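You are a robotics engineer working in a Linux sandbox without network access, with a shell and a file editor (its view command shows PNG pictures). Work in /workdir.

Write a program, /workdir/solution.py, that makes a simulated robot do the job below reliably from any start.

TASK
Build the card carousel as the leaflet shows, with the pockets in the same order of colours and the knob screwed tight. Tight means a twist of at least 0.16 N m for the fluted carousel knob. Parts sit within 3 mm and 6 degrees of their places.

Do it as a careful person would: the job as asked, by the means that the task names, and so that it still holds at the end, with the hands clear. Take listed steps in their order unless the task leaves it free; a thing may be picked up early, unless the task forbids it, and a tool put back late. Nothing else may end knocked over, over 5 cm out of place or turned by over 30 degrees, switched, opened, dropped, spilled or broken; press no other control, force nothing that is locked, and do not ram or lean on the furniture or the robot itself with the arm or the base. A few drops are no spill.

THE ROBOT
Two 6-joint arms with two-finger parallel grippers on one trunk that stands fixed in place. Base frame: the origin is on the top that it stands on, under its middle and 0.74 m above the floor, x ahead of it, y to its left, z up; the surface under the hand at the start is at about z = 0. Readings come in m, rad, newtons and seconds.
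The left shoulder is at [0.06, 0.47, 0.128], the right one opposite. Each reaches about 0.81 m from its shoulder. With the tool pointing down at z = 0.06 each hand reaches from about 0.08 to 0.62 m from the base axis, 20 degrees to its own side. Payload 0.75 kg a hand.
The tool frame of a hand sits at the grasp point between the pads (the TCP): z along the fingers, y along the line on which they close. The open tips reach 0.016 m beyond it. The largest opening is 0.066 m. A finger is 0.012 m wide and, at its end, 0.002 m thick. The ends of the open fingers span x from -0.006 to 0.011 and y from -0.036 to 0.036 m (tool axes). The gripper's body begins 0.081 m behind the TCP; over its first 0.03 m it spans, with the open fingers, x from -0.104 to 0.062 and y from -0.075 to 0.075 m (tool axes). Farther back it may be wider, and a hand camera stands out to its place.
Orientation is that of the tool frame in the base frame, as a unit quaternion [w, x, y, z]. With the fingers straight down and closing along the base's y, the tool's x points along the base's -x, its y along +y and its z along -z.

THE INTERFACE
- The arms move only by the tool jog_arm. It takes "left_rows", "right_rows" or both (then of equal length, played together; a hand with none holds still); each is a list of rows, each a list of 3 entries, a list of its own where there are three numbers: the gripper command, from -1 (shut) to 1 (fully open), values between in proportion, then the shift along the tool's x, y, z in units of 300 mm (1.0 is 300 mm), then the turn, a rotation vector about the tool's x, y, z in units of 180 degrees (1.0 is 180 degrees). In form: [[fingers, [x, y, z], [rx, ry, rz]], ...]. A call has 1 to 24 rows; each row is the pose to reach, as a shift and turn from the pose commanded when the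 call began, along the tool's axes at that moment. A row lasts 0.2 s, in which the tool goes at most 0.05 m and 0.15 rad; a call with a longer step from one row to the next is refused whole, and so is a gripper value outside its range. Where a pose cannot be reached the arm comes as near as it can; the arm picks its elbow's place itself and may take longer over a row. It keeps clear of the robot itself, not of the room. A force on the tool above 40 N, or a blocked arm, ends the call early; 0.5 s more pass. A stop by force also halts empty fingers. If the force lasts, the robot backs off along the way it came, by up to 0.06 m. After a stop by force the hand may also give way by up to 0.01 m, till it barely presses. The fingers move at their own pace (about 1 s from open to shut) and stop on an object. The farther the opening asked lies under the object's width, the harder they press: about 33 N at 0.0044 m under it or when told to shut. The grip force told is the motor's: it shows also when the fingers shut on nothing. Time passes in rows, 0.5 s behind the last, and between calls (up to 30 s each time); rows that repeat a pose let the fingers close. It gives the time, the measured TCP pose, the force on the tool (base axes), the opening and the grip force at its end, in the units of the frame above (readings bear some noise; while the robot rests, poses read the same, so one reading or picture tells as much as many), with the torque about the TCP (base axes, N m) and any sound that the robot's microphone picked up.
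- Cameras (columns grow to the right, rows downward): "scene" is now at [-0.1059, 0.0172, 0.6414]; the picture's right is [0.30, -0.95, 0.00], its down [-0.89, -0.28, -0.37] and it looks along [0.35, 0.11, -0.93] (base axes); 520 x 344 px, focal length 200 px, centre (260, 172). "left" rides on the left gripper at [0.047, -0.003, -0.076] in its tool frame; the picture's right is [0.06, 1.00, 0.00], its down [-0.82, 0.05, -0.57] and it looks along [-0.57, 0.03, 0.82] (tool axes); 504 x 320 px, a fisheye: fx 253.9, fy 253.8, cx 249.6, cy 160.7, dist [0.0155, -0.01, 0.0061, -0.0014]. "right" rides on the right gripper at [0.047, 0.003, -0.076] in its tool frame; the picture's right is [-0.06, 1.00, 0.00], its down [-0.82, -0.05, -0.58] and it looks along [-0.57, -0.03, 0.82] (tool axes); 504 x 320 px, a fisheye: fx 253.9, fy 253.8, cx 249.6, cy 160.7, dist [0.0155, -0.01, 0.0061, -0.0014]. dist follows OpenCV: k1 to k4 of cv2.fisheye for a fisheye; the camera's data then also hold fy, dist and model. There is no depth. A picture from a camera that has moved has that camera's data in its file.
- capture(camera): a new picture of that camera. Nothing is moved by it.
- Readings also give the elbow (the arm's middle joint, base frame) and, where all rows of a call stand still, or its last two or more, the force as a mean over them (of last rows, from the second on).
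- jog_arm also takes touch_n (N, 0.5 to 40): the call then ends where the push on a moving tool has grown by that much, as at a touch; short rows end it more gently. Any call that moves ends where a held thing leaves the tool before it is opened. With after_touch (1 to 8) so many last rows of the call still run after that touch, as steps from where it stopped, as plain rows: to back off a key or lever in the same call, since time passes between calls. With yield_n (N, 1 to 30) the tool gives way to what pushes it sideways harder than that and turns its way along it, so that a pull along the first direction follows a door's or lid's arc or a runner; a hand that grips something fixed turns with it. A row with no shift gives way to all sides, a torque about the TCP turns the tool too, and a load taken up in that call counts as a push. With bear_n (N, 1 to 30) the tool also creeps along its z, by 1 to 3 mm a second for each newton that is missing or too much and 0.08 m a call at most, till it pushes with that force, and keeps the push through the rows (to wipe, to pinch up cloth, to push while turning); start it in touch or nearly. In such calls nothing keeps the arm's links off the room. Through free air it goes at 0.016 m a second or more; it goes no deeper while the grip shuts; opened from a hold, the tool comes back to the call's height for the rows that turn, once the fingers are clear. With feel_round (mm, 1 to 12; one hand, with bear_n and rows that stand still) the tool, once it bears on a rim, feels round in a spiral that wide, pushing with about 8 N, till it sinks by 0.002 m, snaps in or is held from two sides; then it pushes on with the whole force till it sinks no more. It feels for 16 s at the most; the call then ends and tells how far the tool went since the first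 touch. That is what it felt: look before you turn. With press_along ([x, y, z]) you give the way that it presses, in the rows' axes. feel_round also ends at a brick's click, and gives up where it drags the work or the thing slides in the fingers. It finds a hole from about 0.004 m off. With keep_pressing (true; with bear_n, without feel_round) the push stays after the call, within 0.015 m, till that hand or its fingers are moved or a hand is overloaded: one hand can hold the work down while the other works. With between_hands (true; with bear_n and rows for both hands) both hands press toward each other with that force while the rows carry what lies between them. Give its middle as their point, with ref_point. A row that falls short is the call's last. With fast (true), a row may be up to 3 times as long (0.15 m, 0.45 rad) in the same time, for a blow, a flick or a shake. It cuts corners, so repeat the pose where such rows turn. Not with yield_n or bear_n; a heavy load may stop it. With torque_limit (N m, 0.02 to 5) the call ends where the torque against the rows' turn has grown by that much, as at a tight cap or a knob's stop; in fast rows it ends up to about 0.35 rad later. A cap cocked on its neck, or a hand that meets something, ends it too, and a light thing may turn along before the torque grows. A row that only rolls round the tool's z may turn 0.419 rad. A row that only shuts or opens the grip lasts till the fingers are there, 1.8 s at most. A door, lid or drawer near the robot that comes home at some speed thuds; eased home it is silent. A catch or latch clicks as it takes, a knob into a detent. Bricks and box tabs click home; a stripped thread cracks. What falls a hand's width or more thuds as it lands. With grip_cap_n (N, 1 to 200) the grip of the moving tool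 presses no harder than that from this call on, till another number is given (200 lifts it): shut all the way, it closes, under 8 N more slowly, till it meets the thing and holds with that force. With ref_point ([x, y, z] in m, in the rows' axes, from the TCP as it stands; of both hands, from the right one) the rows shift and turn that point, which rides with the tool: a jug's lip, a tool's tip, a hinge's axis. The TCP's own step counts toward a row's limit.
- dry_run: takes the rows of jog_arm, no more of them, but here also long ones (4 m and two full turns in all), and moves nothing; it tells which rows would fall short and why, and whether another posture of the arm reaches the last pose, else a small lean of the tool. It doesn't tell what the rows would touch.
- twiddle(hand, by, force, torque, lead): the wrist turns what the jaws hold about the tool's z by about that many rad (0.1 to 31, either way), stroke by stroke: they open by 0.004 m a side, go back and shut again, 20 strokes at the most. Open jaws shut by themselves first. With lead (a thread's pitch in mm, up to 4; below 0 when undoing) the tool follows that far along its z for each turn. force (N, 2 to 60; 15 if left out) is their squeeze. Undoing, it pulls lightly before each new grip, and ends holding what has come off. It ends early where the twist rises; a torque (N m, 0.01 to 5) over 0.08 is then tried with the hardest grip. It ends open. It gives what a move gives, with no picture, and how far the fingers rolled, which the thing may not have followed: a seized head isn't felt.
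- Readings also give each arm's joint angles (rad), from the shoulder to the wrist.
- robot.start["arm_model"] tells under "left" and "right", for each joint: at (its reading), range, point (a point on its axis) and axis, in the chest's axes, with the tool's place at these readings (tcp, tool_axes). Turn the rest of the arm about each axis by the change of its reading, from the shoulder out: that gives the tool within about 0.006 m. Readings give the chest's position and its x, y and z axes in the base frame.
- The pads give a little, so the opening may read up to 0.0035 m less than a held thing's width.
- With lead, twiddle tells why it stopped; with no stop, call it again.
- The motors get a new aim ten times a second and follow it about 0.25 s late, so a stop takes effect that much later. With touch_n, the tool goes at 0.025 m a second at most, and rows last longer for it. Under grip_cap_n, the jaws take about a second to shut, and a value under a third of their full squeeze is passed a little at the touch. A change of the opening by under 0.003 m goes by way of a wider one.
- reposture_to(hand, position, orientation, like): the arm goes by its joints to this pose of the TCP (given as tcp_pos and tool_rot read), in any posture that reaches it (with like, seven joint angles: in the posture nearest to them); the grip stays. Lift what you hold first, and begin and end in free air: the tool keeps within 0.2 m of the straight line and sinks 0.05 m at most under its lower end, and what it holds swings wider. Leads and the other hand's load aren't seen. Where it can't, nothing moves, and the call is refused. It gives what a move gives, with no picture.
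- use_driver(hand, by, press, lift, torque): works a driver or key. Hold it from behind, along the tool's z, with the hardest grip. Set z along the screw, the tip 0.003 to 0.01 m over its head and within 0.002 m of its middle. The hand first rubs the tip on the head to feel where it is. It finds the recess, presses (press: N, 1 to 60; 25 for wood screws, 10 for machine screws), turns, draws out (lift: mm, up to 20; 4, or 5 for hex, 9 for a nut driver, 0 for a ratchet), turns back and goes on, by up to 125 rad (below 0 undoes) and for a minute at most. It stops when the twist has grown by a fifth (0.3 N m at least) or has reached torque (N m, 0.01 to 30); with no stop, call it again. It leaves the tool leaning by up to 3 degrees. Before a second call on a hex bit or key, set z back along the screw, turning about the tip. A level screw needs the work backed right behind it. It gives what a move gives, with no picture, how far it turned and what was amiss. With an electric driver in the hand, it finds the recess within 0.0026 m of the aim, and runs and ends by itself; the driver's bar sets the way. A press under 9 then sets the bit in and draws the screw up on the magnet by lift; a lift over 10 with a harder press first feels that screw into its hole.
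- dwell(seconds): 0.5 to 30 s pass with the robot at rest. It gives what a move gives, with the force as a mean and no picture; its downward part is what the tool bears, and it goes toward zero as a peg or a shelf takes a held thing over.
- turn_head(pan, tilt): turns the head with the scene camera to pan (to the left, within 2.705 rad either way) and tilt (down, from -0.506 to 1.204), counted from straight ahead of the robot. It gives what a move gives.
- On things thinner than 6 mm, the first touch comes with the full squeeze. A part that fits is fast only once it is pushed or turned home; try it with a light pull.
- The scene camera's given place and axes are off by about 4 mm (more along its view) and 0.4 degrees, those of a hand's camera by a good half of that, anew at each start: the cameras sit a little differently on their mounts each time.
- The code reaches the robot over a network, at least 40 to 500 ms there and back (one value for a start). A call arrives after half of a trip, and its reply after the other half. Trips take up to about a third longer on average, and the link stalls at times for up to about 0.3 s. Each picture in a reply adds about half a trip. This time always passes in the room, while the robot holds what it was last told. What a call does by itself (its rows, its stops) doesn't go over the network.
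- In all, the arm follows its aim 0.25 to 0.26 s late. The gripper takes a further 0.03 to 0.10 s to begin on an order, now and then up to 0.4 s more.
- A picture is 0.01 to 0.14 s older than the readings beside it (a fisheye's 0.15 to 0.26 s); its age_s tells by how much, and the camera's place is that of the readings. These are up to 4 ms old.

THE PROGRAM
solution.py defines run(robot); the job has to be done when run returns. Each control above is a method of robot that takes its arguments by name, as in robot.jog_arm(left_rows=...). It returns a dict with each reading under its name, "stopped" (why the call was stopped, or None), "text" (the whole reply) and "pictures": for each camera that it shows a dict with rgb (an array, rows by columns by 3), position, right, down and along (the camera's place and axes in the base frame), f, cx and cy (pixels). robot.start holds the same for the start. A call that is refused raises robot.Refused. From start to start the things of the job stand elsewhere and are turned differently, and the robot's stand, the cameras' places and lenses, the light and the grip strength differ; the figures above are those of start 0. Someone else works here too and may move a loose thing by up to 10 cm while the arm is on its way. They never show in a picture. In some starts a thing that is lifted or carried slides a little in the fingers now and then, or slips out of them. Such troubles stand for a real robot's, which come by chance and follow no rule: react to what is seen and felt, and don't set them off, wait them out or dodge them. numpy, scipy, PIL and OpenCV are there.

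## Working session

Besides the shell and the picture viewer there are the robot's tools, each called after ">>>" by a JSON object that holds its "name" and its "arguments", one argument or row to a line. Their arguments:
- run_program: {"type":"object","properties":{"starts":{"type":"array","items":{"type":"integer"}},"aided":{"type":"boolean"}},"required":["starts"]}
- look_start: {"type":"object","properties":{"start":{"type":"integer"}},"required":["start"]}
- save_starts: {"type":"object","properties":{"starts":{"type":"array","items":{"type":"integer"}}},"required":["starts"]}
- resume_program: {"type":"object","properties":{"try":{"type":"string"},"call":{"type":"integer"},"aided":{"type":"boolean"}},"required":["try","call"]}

Start 0 reads:
t: 0.0
left_tcp_pos: [0.3257, 0.2628, 0.2656]
left_tool_rot: [-0.003, 0.0, 1.0, 0.004]
left_wrist_force: [-0.1, -0.2, 0.1]
left_torque: [-0.04, 0.02, 0.0]
left_finger_gap: 0.066
left_gripper_force: 0.0
left_joint angles: [0.665, -0.061, 0.0, 1.517, -0.003, 1.696, 0.661]
left_elbow: [0.092, 0.4451, 0.431]
right_tcp_pos: [0.285, -0.0576, 0.264]
right_tool_rot: [-0.003, -0.001, 1.0, -0.005]
right_wrist_force: [0.0, 0.1, -1.1]
right_torque: [-0.03, 0.01, 0.0]
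right_finger_gap: 0.066
right_gripper_force: 0.0
right_joint angles: [1.072, 0.463, 0.0, 0.791, 0.0, 1.901, 1.068]
right_elbow: [0.1501, -0.306, 0.37]
chest position: [-0.0, 0.0, 0.128]
chest axes: [[1.0, 0.0004, 0.0], [-0.0004, 1.0, 0.0], [0.0, 0.0, 1.0]]
head pan, tilt: [0.309, 1.194]
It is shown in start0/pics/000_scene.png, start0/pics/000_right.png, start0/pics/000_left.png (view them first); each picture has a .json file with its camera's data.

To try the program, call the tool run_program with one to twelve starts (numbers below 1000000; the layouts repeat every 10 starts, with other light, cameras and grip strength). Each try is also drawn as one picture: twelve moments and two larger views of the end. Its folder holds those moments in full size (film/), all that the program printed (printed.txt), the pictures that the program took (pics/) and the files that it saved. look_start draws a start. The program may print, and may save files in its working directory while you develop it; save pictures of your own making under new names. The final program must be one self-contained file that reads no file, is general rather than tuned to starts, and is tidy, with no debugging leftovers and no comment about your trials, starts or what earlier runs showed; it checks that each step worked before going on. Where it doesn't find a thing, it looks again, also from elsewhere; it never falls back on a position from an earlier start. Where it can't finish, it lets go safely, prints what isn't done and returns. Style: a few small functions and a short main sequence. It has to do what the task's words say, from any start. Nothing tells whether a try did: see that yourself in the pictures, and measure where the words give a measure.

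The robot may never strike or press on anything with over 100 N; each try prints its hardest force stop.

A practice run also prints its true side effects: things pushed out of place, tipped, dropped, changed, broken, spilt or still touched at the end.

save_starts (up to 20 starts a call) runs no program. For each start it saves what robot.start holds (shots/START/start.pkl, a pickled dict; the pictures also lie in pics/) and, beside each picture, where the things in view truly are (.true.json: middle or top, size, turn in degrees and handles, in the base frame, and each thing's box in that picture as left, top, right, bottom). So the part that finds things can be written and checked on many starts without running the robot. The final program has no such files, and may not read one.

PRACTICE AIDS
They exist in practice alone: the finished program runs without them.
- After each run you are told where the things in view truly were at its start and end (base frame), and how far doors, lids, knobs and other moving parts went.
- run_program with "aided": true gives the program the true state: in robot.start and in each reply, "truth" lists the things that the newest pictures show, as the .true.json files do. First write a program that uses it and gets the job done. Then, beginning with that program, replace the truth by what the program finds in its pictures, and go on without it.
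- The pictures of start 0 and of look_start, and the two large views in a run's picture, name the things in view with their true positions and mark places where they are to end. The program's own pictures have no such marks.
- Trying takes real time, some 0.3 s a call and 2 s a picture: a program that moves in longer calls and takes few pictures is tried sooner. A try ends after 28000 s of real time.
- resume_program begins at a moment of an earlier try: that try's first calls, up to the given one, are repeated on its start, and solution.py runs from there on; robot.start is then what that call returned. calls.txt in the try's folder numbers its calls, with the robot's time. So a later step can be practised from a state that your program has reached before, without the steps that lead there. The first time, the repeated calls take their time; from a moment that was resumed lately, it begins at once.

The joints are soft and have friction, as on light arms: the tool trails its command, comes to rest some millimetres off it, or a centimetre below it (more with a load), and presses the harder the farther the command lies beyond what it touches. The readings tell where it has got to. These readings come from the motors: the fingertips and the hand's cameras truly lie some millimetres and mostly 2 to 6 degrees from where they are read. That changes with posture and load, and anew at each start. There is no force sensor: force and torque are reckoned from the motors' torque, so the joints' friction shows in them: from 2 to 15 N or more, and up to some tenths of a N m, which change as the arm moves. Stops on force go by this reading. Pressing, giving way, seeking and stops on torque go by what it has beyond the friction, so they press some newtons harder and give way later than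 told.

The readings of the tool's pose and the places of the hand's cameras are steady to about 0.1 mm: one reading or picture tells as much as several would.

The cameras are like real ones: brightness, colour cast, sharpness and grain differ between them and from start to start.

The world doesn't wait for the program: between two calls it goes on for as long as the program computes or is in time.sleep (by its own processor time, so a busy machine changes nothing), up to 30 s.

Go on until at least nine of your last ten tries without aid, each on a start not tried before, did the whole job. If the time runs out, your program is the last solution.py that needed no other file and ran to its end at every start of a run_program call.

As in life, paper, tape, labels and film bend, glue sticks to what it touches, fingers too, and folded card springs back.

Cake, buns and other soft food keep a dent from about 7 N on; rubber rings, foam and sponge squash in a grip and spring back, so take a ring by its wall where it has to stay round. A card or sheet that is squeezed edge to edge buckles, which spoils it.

```bash
cd /workdir; ls -laR . | head -50; cat start0/pics/*.json; nproc; free -g; python3 -c "import cv2, scipy, numpy; print(cv2.__version__, scipy.__version__, numpy.__version__)"
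```

```text
.:
total 16
drwxr-xr-x  4 agent agent 4096 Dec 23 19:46 .
drwxr-xr-x 22 root  root  4096 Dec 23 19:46 ..
drwxr-xr-x  2 agent agent 4096 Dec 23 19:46 pics
drwxr-xr-x  3 agent agent 4096 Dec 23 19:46 start0

./pics:
total 8
drwxr-xr-x 2 agent agent 4096 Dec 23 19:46 .
drwxr-xr-x 4 agent agent 4096 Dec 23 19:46 ..

./start0:
total 12
drwxr-xr-x 3 agent agent 4096 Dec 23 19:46 .
drwxr-xr-x 4 agent agent 4096 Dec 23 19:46 ..
drwxr-xr-x 2 agent agent 4096 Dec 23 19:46 pics

./start0/pics:
total 752
drwxr-xr-x 2 agent agent   4096 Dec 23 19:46 .
drwxr-xr-x 3 agent agent   4096 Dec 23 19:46 ..
-rw-r--r-- 1 agent agent    269 Jan  1  1970 000_left.json
-rw-r--r-- 1 agent agent 217632 Jan  1  1970 000_left.png
-rw-r--r-- 1 agent agent    276 Jan  1  1970 000_right.json
-rw-r--r-- 1 agent agent 236623 Jan  1  1970 000_right.png
-rw-r--r-- 1 agent agent    198 Jan  1  1970 000_scene.json
-rw-r--r-- 1 agent agent 289573 Jan  1  1970 000_scene.png
{"position": [0.278, 0.2586, 0.3423], "right": [-0.0592, 0.9982, 0.0098], "down": [0.82, 0.0431, 0.5708], "along": [0.5694, 0.0418, -0.821], "f": 253.9, "cx": 249.6, "cy": 160.7, "fy": 253.8, "dist": [0.0155, -0.01, 0.0061, -0.0014], "model": "fisheye", "age_s": 0.193}{"position": [0.2381, -0.0542, 0.3402], "right": [0.0572, 0.9983, -0.0097], "down": [0.8196, -0.0414, 0.5715], "along": [0.5702, -0.0408, -0.8205], "f": 253.9, "cx": 249.6, "cy": 160.7, "fy": 253.8, "dist": [0.0155, -0.01, 0.0061, -0.0014], "model": "fisheye", "age_s": 0.232}{"position": [-0.1059, 0.0172, 0.6414], "right": [0.3041, -0.9526, 0.0], "down": [-0.8858, -0.2828, -0.368], "along": [0.3506, 0.1119, -0.9298], "f": 199.9, "cx": 260.0, "cy": 172.0, "age_s": 0.026}2
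               total        used        free      shared  buff/cache   available
Mem:               3           0           3           0           0           3
Swap:              0           0           0
4.12.0 1.16.1 2.3.5
```

View /workdir/start0/pics/000_scene.png

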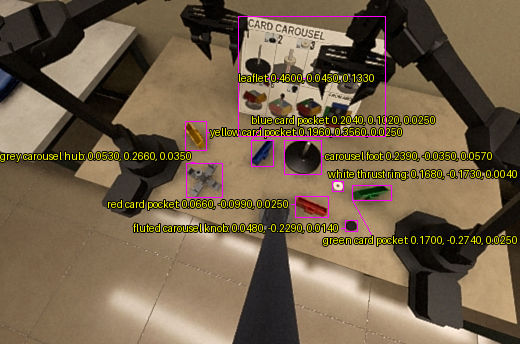

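View /workdir/start0/pics/000_right.png

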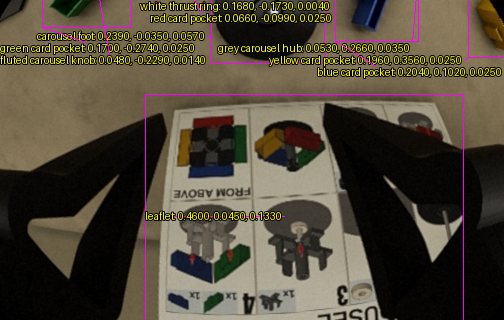

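View /workdir/start0/pics/000_left.png

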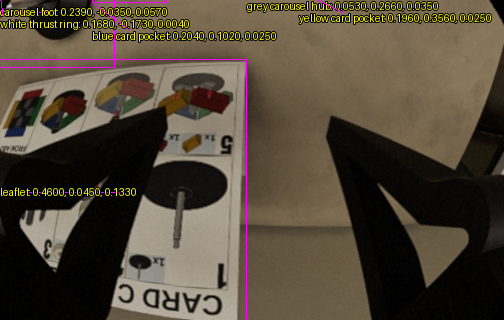

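>>> {"name": "save_starts", "arguments": {
  "starts": [0,1,2,3,4,5,6,7,8,9,10,11,12,13,14,15,16,17,18,19]
}}

```text
shots/0: start.pkl, pics/000_scene.true.json, pics/000_right.true.json, pics/000_left.true.json
shots/1: start.pkl, pics/000_scene.true.json, pics/000_right.true.json, pics/000_left.true.json
shots/2: start.pkl, pics/000_scene.true.json, pics/000_right.true.json, pics/000_left.true.json
shots/3: start.pkl, pics/000_scene.true.json, pics/000_right.true.json, pics/000_left.true.json
shots/4: start.pkl, pics/000_scene.true.json, pics/000_right.true.json, pics/000_left.true.json
shots/5: start.pkl, pics/000_scene.true.json, pics/000_right.true.json, pics/000_left.true.json
shots/6: start.pkl, pics/000_scene.true.json, pics/000_right.true.json, pics/000_left.true.json
shots/7: start.pkl, pics/000_scene.true.json, pics/000_right.true.json, pics/000_left.true.json
shots/8: start.pkl, pics/000_scene.true.json, pics/000_right.true.json, pics/000_left.true.json
shots/9: start.pkl, pics/000_scene.true.json, pics/000_right.true.json, pics/000_left.true.json
shots/10: start.pkl, pics/000_scene.true.json, pics/000_right.true.json, pics/000_left.true.json
shots/11: start.pkl, pics/000_scene.true.json, pics/000_right.true.json, pics/000_left.true.json
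shots/12: start.pkl, pics/000_scene.true.json, pics/000_right.true.json, pics/000_left.true.json
shots/13: start.pkl, pics/000_scene.true.json, pics/000_right.true.json, pics/000_left.true.json
shots/14: start.pkl, pics/000_scene.true.json, pics/000_right.true.json, pics/000_left.true.json
shots/15: start.pkl, pics/000_scene.true.json, pics/000_right.true.json, pics/000_left.true.json
shots/16: start.pkl, pics/000_scene.true.json, pics/000_right.true.json, pics/000_left.true.json
shots/17: start.pkl, pics/000_scene.true.json, pics/000_right.true.json, pics/000_left.true.json
shots/18: start.pkl, pics/000_scene.true.json, pics/000_right.true.json, pics/000_left.true.json
shots/19: start.pkl, pics/000_scene.true.json, pics/000_right.true.json, pics/000_left.true.json
```

>>> {"name": "look_start", "arguments": {
  "start": 1
}}

```text
t: 0.0
left_tcp_pos: [0.3154, 0.1614, 0.2652]
left_tool_rot: [-0.003, 0.0, 1.0, 0.004]
left_wrist_force: [0.0, 0.0, -0.3]
left_torque: [0.02, 0.0, 0.02]
left_finger_gap: 0.066
left_gripper_force: 0.0
left_joint angles: [0.88, 0.159, 0.0, 1.243, 0.0, 1.747, 0.88]
left_elbow: [0.1279, 0.3879, 0.415]
right_tcp_pos: [0.3393, -0.1022, 0.2646]
right_tool_rot: [-0.004, 0.0, 1.0, -0.005]
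right_wrist_force: [-0.1, -0.8, 0.1]
right_torque: [-0.02, 0.01, 0.02]
right_finger_gap: 0.066
right_gripper_force: 0.0
right_joint angles: [0.922, 0.422, 0.0, 0.853, 0.0, 1.878, 0.92]
right_elbow: [0.1671, -0.3289, 0.3771]
chest position: [-0.0001, -0.0001, 0.1281]
chest axes: [[1.0, -0.0002, 0.0], [0.0002, 1.0, 0.0], [0.0, 0.0, 1.0]]
head pan, tilt: [-0.122, 1.152]
pictures: runs/002_start1/pics/000_scene.png, runs/002_start1/pics/000_right.png, runs/002_start1/pics/000_left.png
```

```bash
cd /workdir; cat shots/0/pics/000_scene.true.json; echo; python3 -c "
import pickle
s=pickle.load(open('shots/0/start.pkl','rb'))
for k,v in s.items():
    if k=='pictures':
        for c,p in v.items(): print(c,{a:(b if a!='rgb' else b.shape) for a,b in p.items()})
    else: print(k,repr(v))
"; ls shots/0/pics
```

```text
{"time_s": 0.0, "things": [{"name": "carousel foot", "centre": [0.239, -0.035, 0.057], "size": [0.132, 0.132, 0.114], "yaw": -19.0, "tilt": 0, "foot_top_z": [0.0, 0.114], "box": [284, 140, 321, 174]}, {"name": "white thrust ring", "centre": [0.168, -0.173, 0.004], "size": [0.032, 0.032, 0.009], "yaw": 40.0, "tilt": 0, "foot_top_z": [0.0, 0.009], "box": [332, 181, 343, 191]}, {"name": "grey carousel hub", "centre": [0.053, 0.266, 0.035], "size": [0.128, 0.128, 0.07], "yaw": 79.0, "tilt": 0, "foot_top_z": [0.0, 0.07], "box": [186, 163, 222, 197]}, {"name": "red card pocket", "centre": [0.066, -0.099, 0.025], "size": [0.096, 0.034, 0.05], "yaw": 84.0, "tilt": 0, "foot_top_z": [0.0, 0.05], "box": [295, 196, 328, 217]}, {"name": "yellow card pocket", "centre": [0.196, 0.356, 0.025], "size": [0.096, 0.034, 0.05], "yaw": -125.0, "tilt": 0, "foot_top_z": [0.0, 0.05], "box": [185, 121, 206, 150]}, {"name": "blue card pocket", "centre": [0.204, 0.102, 0.025], "size": [0.096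, 0.034, 0.05], "yaw": 163.0, "tilt": 0, "foot_top_z": [0.0, 0.05], "box": [251, 140, 273, 166]}, {"name": "green card pocket", "centre": [0.17, -0.274, 0.025], "size": [0.096, 0.034, 0.05], "yaw": 120.0, "tilt": 0, "foot_top_z": [0.0, 0.05], "box": [352, 185, 391, 200]}, {"name": "fluted carousel knob", "centre": [0.048, -0.229, 0.014], "size": [0.032, 0.032, 0.027], "yaw": 28.0, "tilt": 0, "foot_top_z": [0.0, 0.027], "box": [345, 220, 357, 231]}, {"name": "leaflet", "centre": [0.46, 0.045, 0.133], "size": [0.42, 0.193, 0.265], "yaw": -87.0, "tilt": 0, "foot_top_z": [0.0, 0.265], "box": [238, 16, 385, 136]}]}
stopped None
text 't: 0.0\nleft_tcp_pos: [0.3257, 0.2628, 0.2656]\nleft_tool_rot: [-0.003, 0.0, 1.0, 0.004]\nleft_wrist_force: [-0.1, -0.2, 0.1]\nleft_torque: [-0.04, 0.02, 0.0]\nleft_finger_gap: 0.066\nleft_gripper_force: 0.0\nleft_joint angles: [0.665, -0.061, 0.0, 1.517, -0.003, 1.696, 0.661]\nleft_elbow: [0.092, 0.4451, 0.431]\nright_tcp_pos: [0.285, -0.0576, 0.264]\nright_tool_rot: [-0.003, -0.001, 1.0, -0.005]\nright_wrist_force: [0.0, 0.1, -1.1]\nright_torque: [-0.03, 0.01, 0.0]\nright_finger_gap: 0.066\nright_gripper_force: 0.0\nright_joint angles: [1.072, 0.463, 0.0, 0.791, 0.0, 1.901, 1.068]\nright_elbow: [0.1501, -0.306, 0.37]\nchest position: [-0.0, 0.0, 0.128]\nchest axes: [[1.0, 0.0004, 0.0], [-0.0004, 1.0, 0.0], [0.0, 0.0, 1.0]]\nhead pan, tilt: [0.309, 1.194]'
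t 0.0
left_tcp_pos [0.3257, 0.2628, 0.2656]
left_tool_rot [-0.003, 0.0, 1.0, 0.004]
left_wrist_force [-0.1, -0.2, 0.1]
left_torque [-0.04, 0.02, 0.0]
left_finger_gap 0.066
left_gripper_force 0.0
left_joint angles [0.665, -0.061, 0.0, 1.517, -0.003, 1.696, 0.661]
left_elbow [0.092, 0.4451, 0.431]
right_tcp_pos [0.285, -0.0576, 0.264]
right_tool_rot [-0.003, -0.001, 1.0, -0.005]
right_wrist_force [0.0, 0.1, -1.1]
right_torque [-0.03, 0.01, 0.0]
right_finger_gap 0.066
right_gripper_force 0.0
right_joint angles [1.072, 0.463, 0.0, 0.791, 0.0, 1.901, 1.068]
right_elbow [0.1501, -0.306, 0.37]
chest position [-0.0, 0.0, 0.128]
chest axes [[1.0, 0.0004, 0.0], [-0.0004, 1.0, 0.0], [0.0, 0.0, 1.0]]
head pan, tilt [0.309, 1.194]
scene {'position': array([-0.1059,  0.0172,  0.6414]), 'right': array([ 0.3041, -0.9526,  0.    ]), 'down': array([-0.8858, -0.2828, -0.368 ]), 'along': array([ 0.3506,  0.1119, -0.9298]), 'f': 199.9, 'cx': 260.0, 'cy': 172.0, 'age_s': 0.026, 'rgb': (344, 520, 3)}
right {'position': array([ 0.2381, -0.0542,  0.3402]), 'right': array([ 0.0572,  0.9983, -0.0097]), 'down': array([ 0.8196, -0.0414,  0.5715]), 'along': array([ 0.5702, -0.0408, -0.8205]), 'f': 253.9, 'cx': 249.6, 'cy': 160.7, 'fy': 253.8, 'dist': array([ 0.0155, -0.01  ,  0.0061, -0.0014]), 'model': 'fisheye', 'age_s': 0.232, 'rgb': (320, 504, 3)}
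left {'position': array([0.278 , 0.2586, 0.3423]), 'right': array([-0.0592,  0.9982,  0.0098]), 'down': array([0.82  , 0.0431, 0.5708]), 'along': array([ 0.5694,  0.0418, -0.821 ]), 'f': 253.9, 'cx': 249.6, 'cy': 160.7, 'fy': 253.8, 'dist': array([ 0.0155, -0.01  ,  0.0061, -0.0014]), 'model': 'fisheye', 'age_s': 0.193, 'rgb': (320, 504, 3)}
arm_model {'left': {'at': [0.6641, -0.06074, 0.0, 1.51652, -0.00262, 1.69629, 0.662], 'range': [[-3.05433, 3.05433], [-1.81514, 1.22173], [0.0, 0.0], [0.03491, 3.10669], [-3.05433, 3.05433], [-1.8326, 2.19911], [-3.05433, 3.05433]], 'point': [[0.06, 0.47, -0.048], [0.06, 0.47, 0.0], [0.06, 0.47, 0.0], [0.0925, 0.4446, 0.3031], [0.2489, 0.3221, 0.326], [0.3271, 0.2609, 0.3375], [0.3264, 0.2618, 0.2328]], 'axis': [[0.0, 0.0, -1.0], [0.6164, 0.7874, 0.0], [0.0, 0.0, 0.0], [0.6164, 0.7874, 0.0], [-0.7822, 0.6123, -0.1147], [0.6162, 0.7876, 0.0026], [0.0067, -0.0086, 0.9999]], 'slides': [False, False, False, False, False, False, False], 'tcp': [0.3259, 0.2626, 0.1378], 'tool_axes': [[-1.0, 0.0011, 0.0059], [0.0011, 1.0, 0.0086], [-0.0059, 0.0086, -0.9999]]}, 'right': {'at': [1.07163, 0.46199, 0.0, 0.79098, 0.0, 1.90049, 1.06867], 'range': [[-3.05433, 3.05433], [-1.81514, 1.22173], [0.0, 0.0], [0.03491, 3.10669], [-3.05433, 3.05433], [-1.8326, 2.19911], [-3.05433, 3.05433]], 'point': [[0.06, -0.47, -0.048], [0.06, -0.47, 0.0], [0.06, -0.47, 0.0], [0.1495, -0.3058, 0.242], [0.2405, -0.139, 0.3045], [0.2859, -0.0556, 0.3357], [0.2853, -0.0567, 0.231]], 'axis': [[0.0, 0.0, 1.0], [-0.878, 0.4787, 0.0], [0.0, 0.0, 0.0], [-0.878, 0.4787, 0.0], [0.4547, 0.8341, 0.3124], [-0.878, 0.4787, 0.0], [-0.0057, -0.0106, -0.9999]], 'slides': [False, False, False, False, False, False, False], 'tcp': [0.2849, -0.0577, 0.136], 'tool_axes': [[-1.0, -0.0022, 0.005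], [-0.0022, 0.9999, -0.0105], [-0.005, -0.0106, -0.9999]]}}
000_left.json
000_left.png
000_left.true.json
000_right.json
000_right.png
000_right.true.json
000_scene.json
000_scene.png
000_scene.true.json
```

```bash
cd /workdir; mkdir -p tmp; python3 -c "
import pickle, numpy as np, cv2
ims=[]
for i in range(10):
    s=pickle.load(open(f'shots/{i}/start.pkl','rb'))
    ims.append(s['pictures']['scene']['rgb'][:,:,::-1])
ims+= [ims[0]*0]*2
cv2.imwrite('tmp/scenes.png',np.vstack([np.hstack(ims[i:i+3]) for i in range(0,12,3)]))
s=pickle.load(open(f'shots/0/start.pkl','rb'))
cv2.imwrite('tmp/s0.png',cv2.resize(s['pictures']['scene']['rgb'][:260,130:450,::-1],None,fx=4.5,fy=4.5,interpolation=cv2.INTER_CUBIC))
"
```

```text
(no output)
```

View /workdir/tmp/scenes.png

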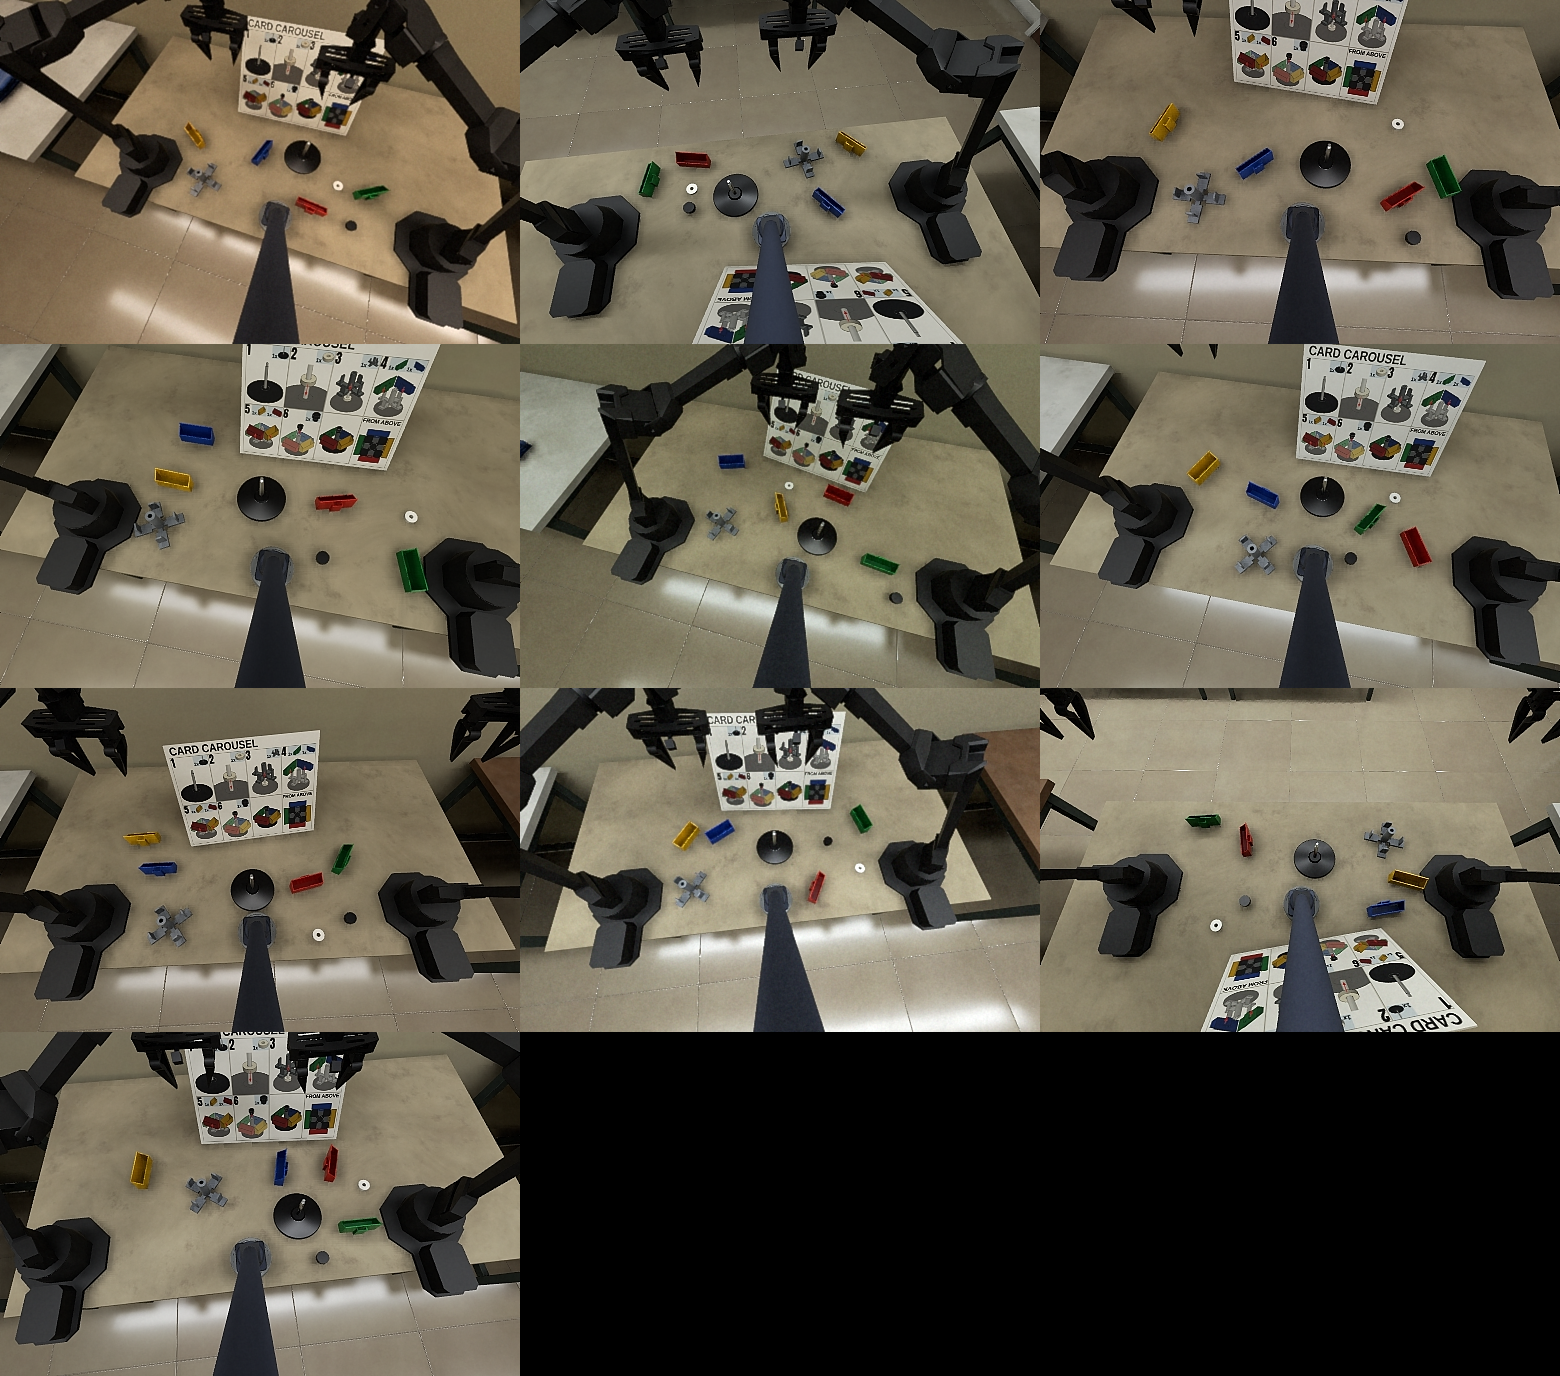

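View /workdir/tmp/s0.png

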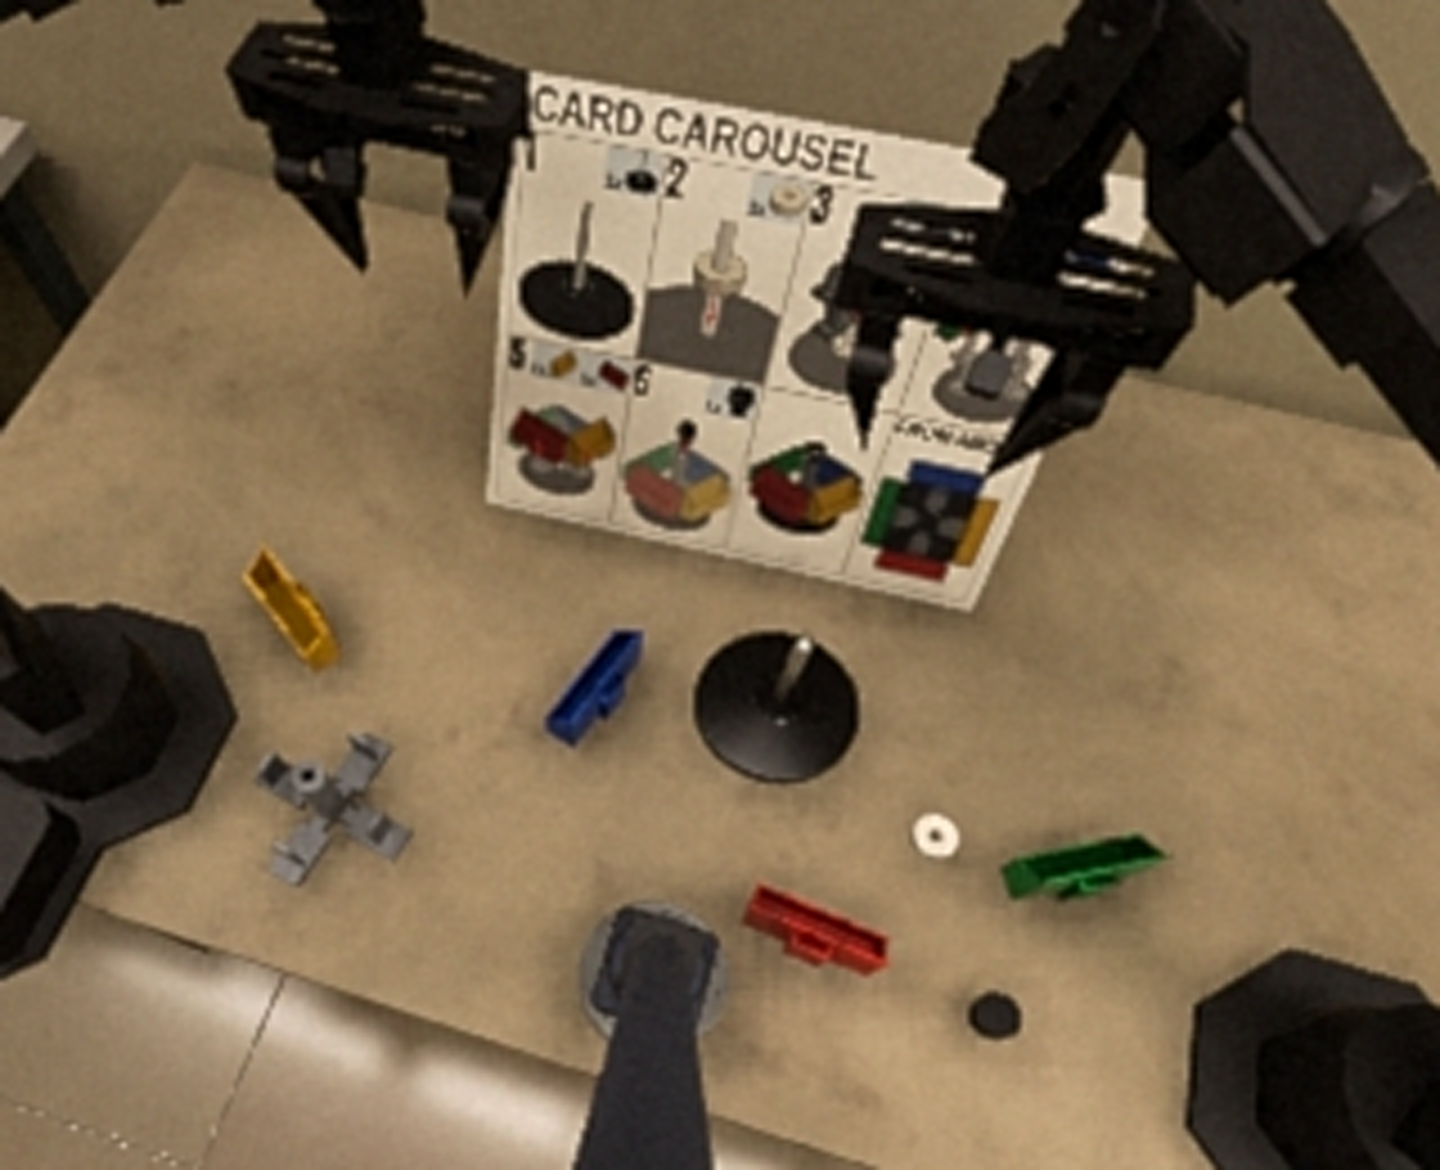

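```bash
cd /workdir; python3 -c "
import json,pickle
for i in range(20):
    t=json.load(open(f'shots/{i}/pics/000_scene.true.json'))
    s=pickle.load(open(f'shots/{i}/start.pkl','rb'))
    print('---',i,s['left_tcp_pos'],s['right_tcp_pos'],s['head pan, tilt'], s['pictures']['scene']['position'],s['pictures']['scene']['f'],s['pictures']['left']['f'],s['arm_model']['left']['point'][1],s['arm_model']['right']['point'][1], s['chest position'])
    if i<11:
      for th in t['things']: print('  ',th['name'],th['centre'],th['size'],th['yaw'],th['tilt'],[ (k,v) for k,v in th.items() if k not in ('name','centre','size','yaw','tilt','box','foot_top_z')])
"
```

```text
--- 0 [0.3257, 0.2628, 0.2656] [0.285, -0.0576, 0.264] [0.309, 1.194] [-0.1059  0.0172  0.6414] 199.9 253.9 [0.06, 0.47, 0.0] [0.06, -0.47, 0.0] [-0.0, 0.0, 0.128]
   carousel foot [0.239, -0.035, 0.057] [0.132, 0.132, 0.114] -19.0 0 []
   white thrust ring [0.168, -0.173, 0.004] [0.032, 0.032, 0.009] 40.0 0 []
   grey carousel hub [0.053, 0.266, 0.035] [0.128, 0.128, 0.07] 79.0 0 []
   red card pocket [0.066, -0.099, 0.025] [0.096, 0.034, 0.05] 84.0 0 []
   yellow card pocket [0.196, 0.356, 0.025] [0.096, 0.034, 0.05] -125.0 0 []
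   blue card pocket [0.204, 0.102, 0.025] [0.096, 0.034, 0.05] 163.0 0 []
   green card pocket [0.17, -0.274, 0.025] [0.096, 0.034, 0.05] 120.0 0 []
   fluted carousel knob [0.048, -0.229, 0.014] [0.032, 0.032, 0.027] 28.0 0 []
   leaflet [0.46, 0.045, 0.133] [0.42, 0.193, 0.265] -87.0 0 []
--- 1 [0.3154, 0.1614, 0.2652] [0.3393, -0.1022, 0.2646] [-0.122, 1.152] [-0.1005 -0.0073  0.6438] 225.5 253.9 [0.06, 0.47, 0.0] [0.06, -0.47, 0.0] [-0.0001, -0.0001, 0.1281]
   carousel foot [0.122, 0.093, 0.057] [0.132, 0.132, 0.114] 92.0 0 []
   white thrust ring [0.157, 0.222, 0.004] [0.032, 0.032, 0.009] -164.0 0 []
   grey carousel hub [0.214, -0.126, 0.035] [0.128, 0.128, 0.07] 9.0 0 []
   red card pocket [0.247, 0.214, 0.025] [0.096, 0.034, 0.05] -101.0 0 []
   yellow card pocket [0.242, -0.281, 0.025] [0.096, 0.034, 0.05] 43.0 0 []
   blue card pocket [0.06, -0.167, 0.025] [0.096, 0.034, 0.05] 40.0 0 []
   green card pocket [0.196, 0.341, 0.025] [0.096, 0.034, 0.05] 168.0 0 []
   fluted carousel knob [0.095, 0.223, 0.014] [0.032, 0.032, 0.027] 138.0 0 []
--- 2 [0.2694, 0.2301, 0.3176] [0.3006, -0.47, 0.3263] [0.038, 1.201] [-0.1036  0.0021  0.641 ] 265.5 253.9 [0.06, 0.47, 0.0] [0.06, -0.47, 0.0] [0.0, 0.0, 0.128]
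   carousel foot [0.164, -0.053, 0.057] [0.132, 0.132, 0.114] -43.0 0 []
   white thrust ring [0.29, -0.251, 0.004] [0.032, 0.032, 0.009] -36.0 0 []
   grey carousel hub [0.063, 0.257, 0.035] [0.128, 0.128, 0.07] 176.0 0 []
   red card pocket [0.078, -0.238, 0.025] [0.096, 0.034, 0.05] 122.0 0 []
   yellow card pocket [0.261, 0.379, 0.025] [0.096, 0.034, 0.05] 161.0 0 []
   blue card pocket [0.151, 0.124, 0.025] [0.096, 0.034, 0.05] 130.0 0 []
   green card pocket [0.134, -0.345, 0.025] [0.096, 0.034, 0.05] -165.0 0 []
   fluted carousel knob [-0.017, -0.253, 0.014] [0.032, 0.032, 0.027] 155.0 0 []
   leaflet [0.48, -0.005, 0.133] [0.42, 0.193, 0.265] -99.0 0 []
--- 3 [0.3294, 0.4189, 0.3325] [0.3003, -0.4699, 0.3265] [0.182, 1.201] [-0.1046  0.0102  0.641 ] 259.5 253.9 [0.06, 0.47, 0.0] [0.06, -0.47, 0.0] [-0.0, -0.0, 0.128]
   carousel foot [0.186, 0.058, 0.057] [0.132, 0.132, 0.114] -10.0 0 []
   white thrust ring [0.204, -0.337, 0.004] [0.032, 0.032, 0.009] -40.0 0 []
   grey carousel hub [0.064, 0.304, 0.035] [0.128, 0.128, 0.07] -61.0 0 []
   red card pocket [0.202, -0.136, 0.025] [0.096, 0.034, 0.05] 105.0 0 []
   yellow card pocket [0.191, 0.298, 0.025] [0.096, 0.034, 0.05] -92.0 0 []
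   blue card pocket [0.348, 0.278, 0.025] [0.096, 0.034, 0.05] -90.0 0 []
   green card pocket [0.057, -0.328, 0.025] [0.096, 0.034, 0.05] -167.0 0 []
   fluted carousel knob [0.05, -0.117, 0.014] [0.032, 0.032, 0.027] -1.0 0 []
--- 4 [0.3373, 0.11, 0.2642] [0.2759, -0.0887, 0.3003] [0.241, 1.134] [-0.1005  0.0146  0.6449] 201.1 253.9 [0.06, 0.47, 0.0] [0.06, -0.47, 0.0] [0.0, -0.0, 0.128]
   carousel foot [0.145, -0.052, 0.057] [0.132, 0.132, 0.114] 87.0 0 []
   white thrust ring [0.314, 0.082, 0.004] [0.032, 0.032, 0.009] -176.0 0 []
   grey carousel hub [0.111, 0.271, 0.035] [0.128, 0.128, 0.07] 161.0 0 []
   red card pocket [0.308, -0.099, 0.025] [0.096, 0.034, 0.05] -103.0 0 []
   yellow card pocket [0.211, 0.089, 0.025] [0.096, 0.034, 0.05] 25.0 0 []
   blue card pocket [0.36, 0.32, 0.025] [0.096, 0.034, 0.05] -72.0 0 []
   green card pocket [0.097, -0.25, 0.025] [0.096, 0.034, 0.05] -97.0 0 []
   fluted carousel knob [0.009, -0.302, 0.014] [0.032, 0.032, 0.027] -68.0 0 []
   leaflet [0.487, -0.009, 0.133] [0.42, 0.193, 0.265] -101.0 0 []
--- 5 [0.3045, 0.2868, 0.3461] [0.3003, -0.47, 0.3265] [0.18, 1.201] [-0.1046  0.0101  0.6411] 235.1 253.9 [0.06, 0.47, 0.0] [0.06, -0.47, 0.0] [0.0001, 0.0001, 0.1281]
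   carousel foot [0.21, 0.004, 0.057] [0.132, 0.132, 0.114] -179.0 0 []
   white thrust ring [0.242, -0.209, 0.004] [0.032, 0.032, 0.009] 31.0 0 []
   grey carousel hub [0.006, 0.154, 0.035] [0.128, 0.128, 0.07] 143.0 0 []
   red card pocket [0.098, -0.263, 0.025] [0.096, 0.034, 0.05] -155.0 0 []
   yellow card pocket [0.232, 0.374, 0.025] [0.096, 0.034, 0.05] -24.0 0 []
   blue card pocket [0.176, 0.174, 0.025] [0.096, 0.034, 0.05] -107.0 0 []
   green card pocket [0.155, -0.139, 0.025] [0.096, 0.034, 0.05] 146.0 0 []
   fluted carousel knob [0.036, -0.096, 0.014] [0.032, 0.032, 0.027] -9.0 0 []
--- 6 [0.2944, 0.2979, 0.322] [0.3004, -0.4701, 0.3264] [-0.042, 1.105] [-0.0967 -0.0026  0.6467] 221.1 253.9 [0.06, 0.47, 0.0] [0.06, -0.47, 0.0] [0.0001, 0.0, 0.1279]
   carousel foot [0.129, 0.009, 0.057] [0.132, 0.132, 0.114] -87.0 0 []
   white thrust ring [-0.011, -0.168, 0.004] [0.032, 0.032, 0.009] -157.0 0 []
   grey carousel hub [0.032, 0.243, 0.035] [0.128, 0.128, 0.07] 37.0 0 []
   red card pocket [0.138, -0.152, 0.025] [0.096, 0.034, 0.05] -77.0 0 []
   yellow card pocket [0.315, 0.365, 0.025] [0.096, 0.034, 0.05] 93.0 0 []
   blue card pocket [0.203, 0.296, 0.025] [0.096, 0.034, 0.05] 91.0 0 []
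   green card pocket [0.212, -0.28, 0.025] [0.096, 0.034, 0.05] 149.0 0 []
   fluted carousel knob [0.028, -0.26, 0.014] [0.032, 0.032, 0.027] 39.0 0 []
   leaflet [0.407, 0.011, 0.133] [0.42, 0.193, 0.265] -83.0 0 []
--- 7 [0.3086, 0.1746, 0.2855] [0.2821, -0.0681, 0.2921] [-0.108, 1.201] [-0.104  -0.0061  0.641 ] 196.8 253.9 [0.06, 0.47, 0.0] [0.06, -0.47, 0.0] [0.0, -0.0, 0.128]
   carousel foot [0.193, -0.016, 0.057] [0.132, 0.132, 0.114] -26.0 0 []
   white thrust ring [0.08, -0.296, 0.004] [0.032, 0.032, 0.009] -155.0 0 []
   grey carousel hub [0.072, 0.272, 0.035] [0.128, 0.128, 0.07] 53.0 0 []
   red card pocket [0.029, -0.132, 0.025] [0.096, 0.034, 0.05] -29.0 0 []
   yellow card pocket [0.261, 0.291, 0.025] [0.096, 0.034, 0.05] -34.0 0 []
   blue card pocket [0.267, 0.174, 0.025] [0.096, 0.034, 0.05] -60.0 0 []
   green card pocket [0.262, -0.344, 0.025] [0.096, 0.034, 0.05] -168.0 0 []
   fluted carousel knob [0.188, -0.204, 0.014] [0.032, 0.032, 0.027] 7.0 0 []
   leaflet [0.446, -0.046, 0.133] [0.42, 0.193, 0.265] -95.0 0 []
--- 8 [0.3006, 0.4703, 0.3267] [0.3003, -0.4697, 0.3225] [0.002, 1.201] [-1.036e-01  1.000e-04  6.410e-01] 212.4 253.9 [0.06, 0.47, 0.0] [0.06, -0.47, 0.0] [0.0, 0.0001, 0.128]
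   carousel foot [0.15, -0.042, 0.057] [0.132, 0.132, 0.114] 70.0 0 []
   white thrust ring [-0.056, 0.24, 0.004] [0.032, 0.032, 0.009] 49.0 0 []
   grey carousel hub [0.216, -0.272, 0.035] [0.128, 0.128, 0.07] -15.0 0 []
   red card pocket [0.205, 0.177, 0.025] [0.096, 0.034, 0.05] -170.0 0 []
   yellow card pocket [0.076, -0.315, 0.025] [0.096, 0.034, 0.05] -106.0 0 []
   blue card pocket [-0.006, -0.24, 0.025] [0.096, 0.034, 0.05] -80.0 0 []
   green card pocket [0.278, 0.325, 0.025] [0.096, 0.034, 0.05] 94.0 0 []
   fluted carousel knob [0.011, 0.162, 0.014] [0.032, 0.032, 0.027] -154.0 0 []
--- 9 [0.3441, 0.0854, 0.2637] [0.3015, -0.1853, 0.2655] [-0.108, 1.19] [-0.1033 -0.0062  0.6416] 246.0 253.9 [0.06, 0.47, 0.0] [0.06, -0.47, 0.0] [0.0001, 0.0, 0.128]
   carousel foot [0.106, -0.137, 0.057] [0.132, 0.132, 0.114] 173.0 0 []
   white thrust ring [0.178, -0.342, 0.004] [0.032, 0.032, 0.009] -123.0 0 []
   grey carousel hub [0.203, 0.11, 0.035] [0.128, 0.128, 0.07] 54.0 0 []
   red card pocket [0.25, -0.256, 0.025] [0.096, 0.034, 0.05] -18.0 0 []
   yellow card pocket [0.284, 0.291, 0.025] [0.096, 0.034, 0.05] -6.0 0 []
   blue card pocket [0.252, -0.112, 0.025] [0.096, 0.034, 0.05] 168.0 0 []
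   green card pocket [0.056, -0.291, 0.025] [0.096, 0.034, 0.05] 90.0 0 []
   fluted carousel knob [-0.016, -0.178, 0.014] [0.032, 0.032, 0.027] -38.0 0 []
   leaflet [0.454, -0.096, 0.133] [0.42, 0.193, 0.265] -94.0 0 []
--- 10 [0.2871, 0.2078, 0.297] [0.2879, -0.0375, 0.2635] [-0.009, 1.201] [-1.036e-01 -6.000e-04  6.411e-01] 266.7 253.9 [0.06, 0.47, 0.0] [0.06, -0.47, 0.0] [-0.0, 0.0, 0.128]
   carousel foot [0.239, -0.035, 0.057] [0.132, 0.132, 0.114] -19.0 0 []
   white thrust ring [0.168, -0.173, 0.004] [0.032, 0.032, 0.009] 40.0 0 []
   grey carousel hub [0.053, 0.266, 0.035] [0.128, 0.128, 0.07] 79.0 0 []
   red card pocket [0.066, -0.099, 0.025] [0.096, 0.034, 0.05] 84.0 0 []
   yellow card pocket [0.196, 0.356, 0.025] [0.096, 0.034, 0.05] -125.0 0 []
   blue card pocket [0.204, 0.102, 0.025] [0.096, 0.034, 0.05] 163.0 0 []
   green card pocket [0.17, -0.274, 0.025] [0.096, 0.034, 0.05] 120.0 0 []
   fluted carousel knob [0.048, -0.229, 0.014] [0.032, 0.032, 0.027] 28.0 0 []
   leaflet [0.46, 0.045, 0.133] [0.42, 0.193, 0.265] -87.0 0 []
--- 11 [0.3413, 0.2421, 0.2656] [0.2859, -0.051, 0.2645] [-0.052, 1.168] [-0.1013 -0.003   0.6429] 229.9 253.9 [0.06, 0.47, 0.0] [0.06, -0.47, 0.0] [-0.0001, 0.0001, 0.1279]
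--- 12 [0.3774, 0.3223, 0.2658] [0.3443, -0.0845, 0.2638] [0.093, 1.204] [-0.1042  0.0052  0.6407] 230.8 253.9 [0.06, 0.47, 0.0] [0.06, -0.47, 0.0] [-0.0001, 0.0001, 0.1279]
--- 13 [0.3724, 0.4717, 0.2664] [0.3003, -0.4699, 0.3266] [0.052, 1.014] [-0.0907  0.0037  0.6527] 204.0 253.9 [0.06, 0.47, 0.0] [0.06, -0.47, 0.0] [0.0001, -0.0, 0.128]
--- 14 [0.3203, 0.1517, 0.2649] [0.3363, -0.1112, 0.2639] [0.005, 1.121] [-9.780e-02  4.000e-04  6.457e-01] 221.2 253.9 [0.06, 0.47, 0.0] [0.06, -0.47, 0.0] [0.0001, 0.0001, 0.1281]
--- 15 [0.2825, 0.3083, 0.3108] [0.3, -0.4698, 0.3265] [0.044, 1.176] [-0.102   0.0026  0.6423] 247.9 253.9 [0.06, 0.47, 0.0] [0.06, -0.47, 0.0] [0.0002, 0.0, 0.1281]
--- 16 [0.3336, 0.3231, 0.2644] [0.3003, -0.47, 0.3263] [0.122, 1.145] [-0.1001  0.0073  0.6442] 228.0 253.9 [0.06, 0.47, 0.0] [0.06, -0.47, 0.0] [0.0, 0.0001, 0.1281]
--- 17 [0.301, 0.1873, 0.2977] [0.2844, -0.057, 0.2638] [0.002, 1.15] [-1.000e-01  1.000e-04  6.439e-01] 227.9 253.9 [0.06, 0.47, 0.0] [0.06, -0.47, 0.0] [-0.0, 0.0001, 0.1281]
--- 18 [0.3006, 0.4704, 0.3266] [0.3004, -0.4699, 0.3228] [-0.166, 1.201] [-0.1038 -0.0094  0.6393] 242.9 253.9 [0.06, 0.47, 0.0] [0.06, -0.47, 0.0] [-0.0001, 0.0, 0.128]
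--- 19 [0.2854, 0.0538, 0.2633] [0.3691, -0.2862, 0.2656] [-0.255, 1.035] [-0.0941 -0.0172  0.6513] 213.3 253.9 [0.06, 0.47, 0.0] [0.06, -0.47, 0.0] [0.0, -0.0001, 0.128]
```

View /workdir/runs/002_start1/pics/000_scene.png

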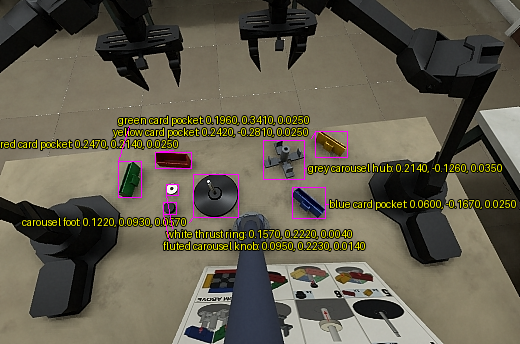

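```bash
cd /workdir; cat > tmp/leaf.py <<'E'
import pickle, numpy as np, cv2, json
tr={}
for i in range(20):
    for c in ('scene','left','right'):
        for th in json.load(open(f'shots/{i}/pics/000_{c}.true.json'))['things']:
            if th['name']=='leaflet': tr[i%10]=th
print(tr)
ims=[]
for i in range(20):
    s=pickle.load(open(f'shots/{i}/start.pkl','rb'))
    p=s['pictures']['scene']
    if i%10 not in tr: continue
    th=tr[i%10]; c=np.array(th['centre']); y=np.radians(th['yaw'])
    ex=np.array([np.cos(y),np.sin(y),0]); ey=np.array([-np.sin(y),np.cos(y),0])
    up=ey*0.19+np.array([0,0,0.265])
    u,v=np.meshgrid(np.linspace(-.6,.6,480),np.linspace(.6,-.6,360))
    P=c+u[...,None]*ex*0.42+v[...,None]*up
    d=P-p['position']; z=d@p['along']
    ims.append(cv2.remap(p['rgb'][:,:,::-1].copy(),(p['cx']+p['f']*(d@p['right'])/z).astype('f4'),(p['cy']+p['f']*(d@p['down'])/z).astype('f4'),cv2.INTER_CUBIC))
    cv2.putText(ims[-1],str(i),(5,25),0,1,(0,0,255),2)
while len(ims)%4: ims.append(ims[0]*0)
cv2.imwrite('tmp/leafs.png',np.vstack([np.hstack(ims[i:i+4]) for i in range(0,len(ims),4)]))
E
python3 tmp/leaf.py
```

```text
{0: {'name': 'leaflet', 'centre': [0.46, 0.045, 0.133], 'size': [0.42, 0.193, 0.265], 'yaw': -87.0, 'tilt': 0, 'foot_top_z': [0.0, 0.265], 'box': [125, 96, 475, 337]}, 2: {'name': 'leaflet', 'centre': [0.48, -0.005, 0.133], 'size': [0.42, 0.193, 0.265], 'yaw': -99.0, 'tilt': 0, 'foot_top_z': [0.0, 0.265], 'box': [125, 63, 481, 326]}, 4: {'name': 'leaflet', 'centre': [0.487, -0.009, 0.133], 'size': [0.42, 0.193, 0.265], 'yaw': -101.0, 'tilt': 0, 'foot_top_z': [0.0, 0.265], 'box': [123, 59, 461, 316]}, 6: {'name': 'leaflet', 'centre': [0.407, 0.011, 0.133], 'size': [0.42, 0.193, 0.265], 'yaw': -83.0, 'tilt': 0, 'foot_top_z': [0.0, 0.265], 'box':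 [381, -2, 539, 229]}, 7: {'name': 'leaflet', 'centre': [0.446, -0.046, 0.133], 'size': [0.42, 0.193, 0.265], 'yaw': -95.0, 'tilt': 0, 'foot_top_z': [0.0, 0.265], 'box': [70, 103, 437, 324]}, 9: {'name': 'leaflet', 'centre': [0.454, -0.096, 0.133], 'size': [0.42, 0.193, 0.265], 'yaw': -94.0, 'tilt': 0, 'foot_top_z': [0.0, 0.265], 'box': [232, 15, 532, 303]}}
```

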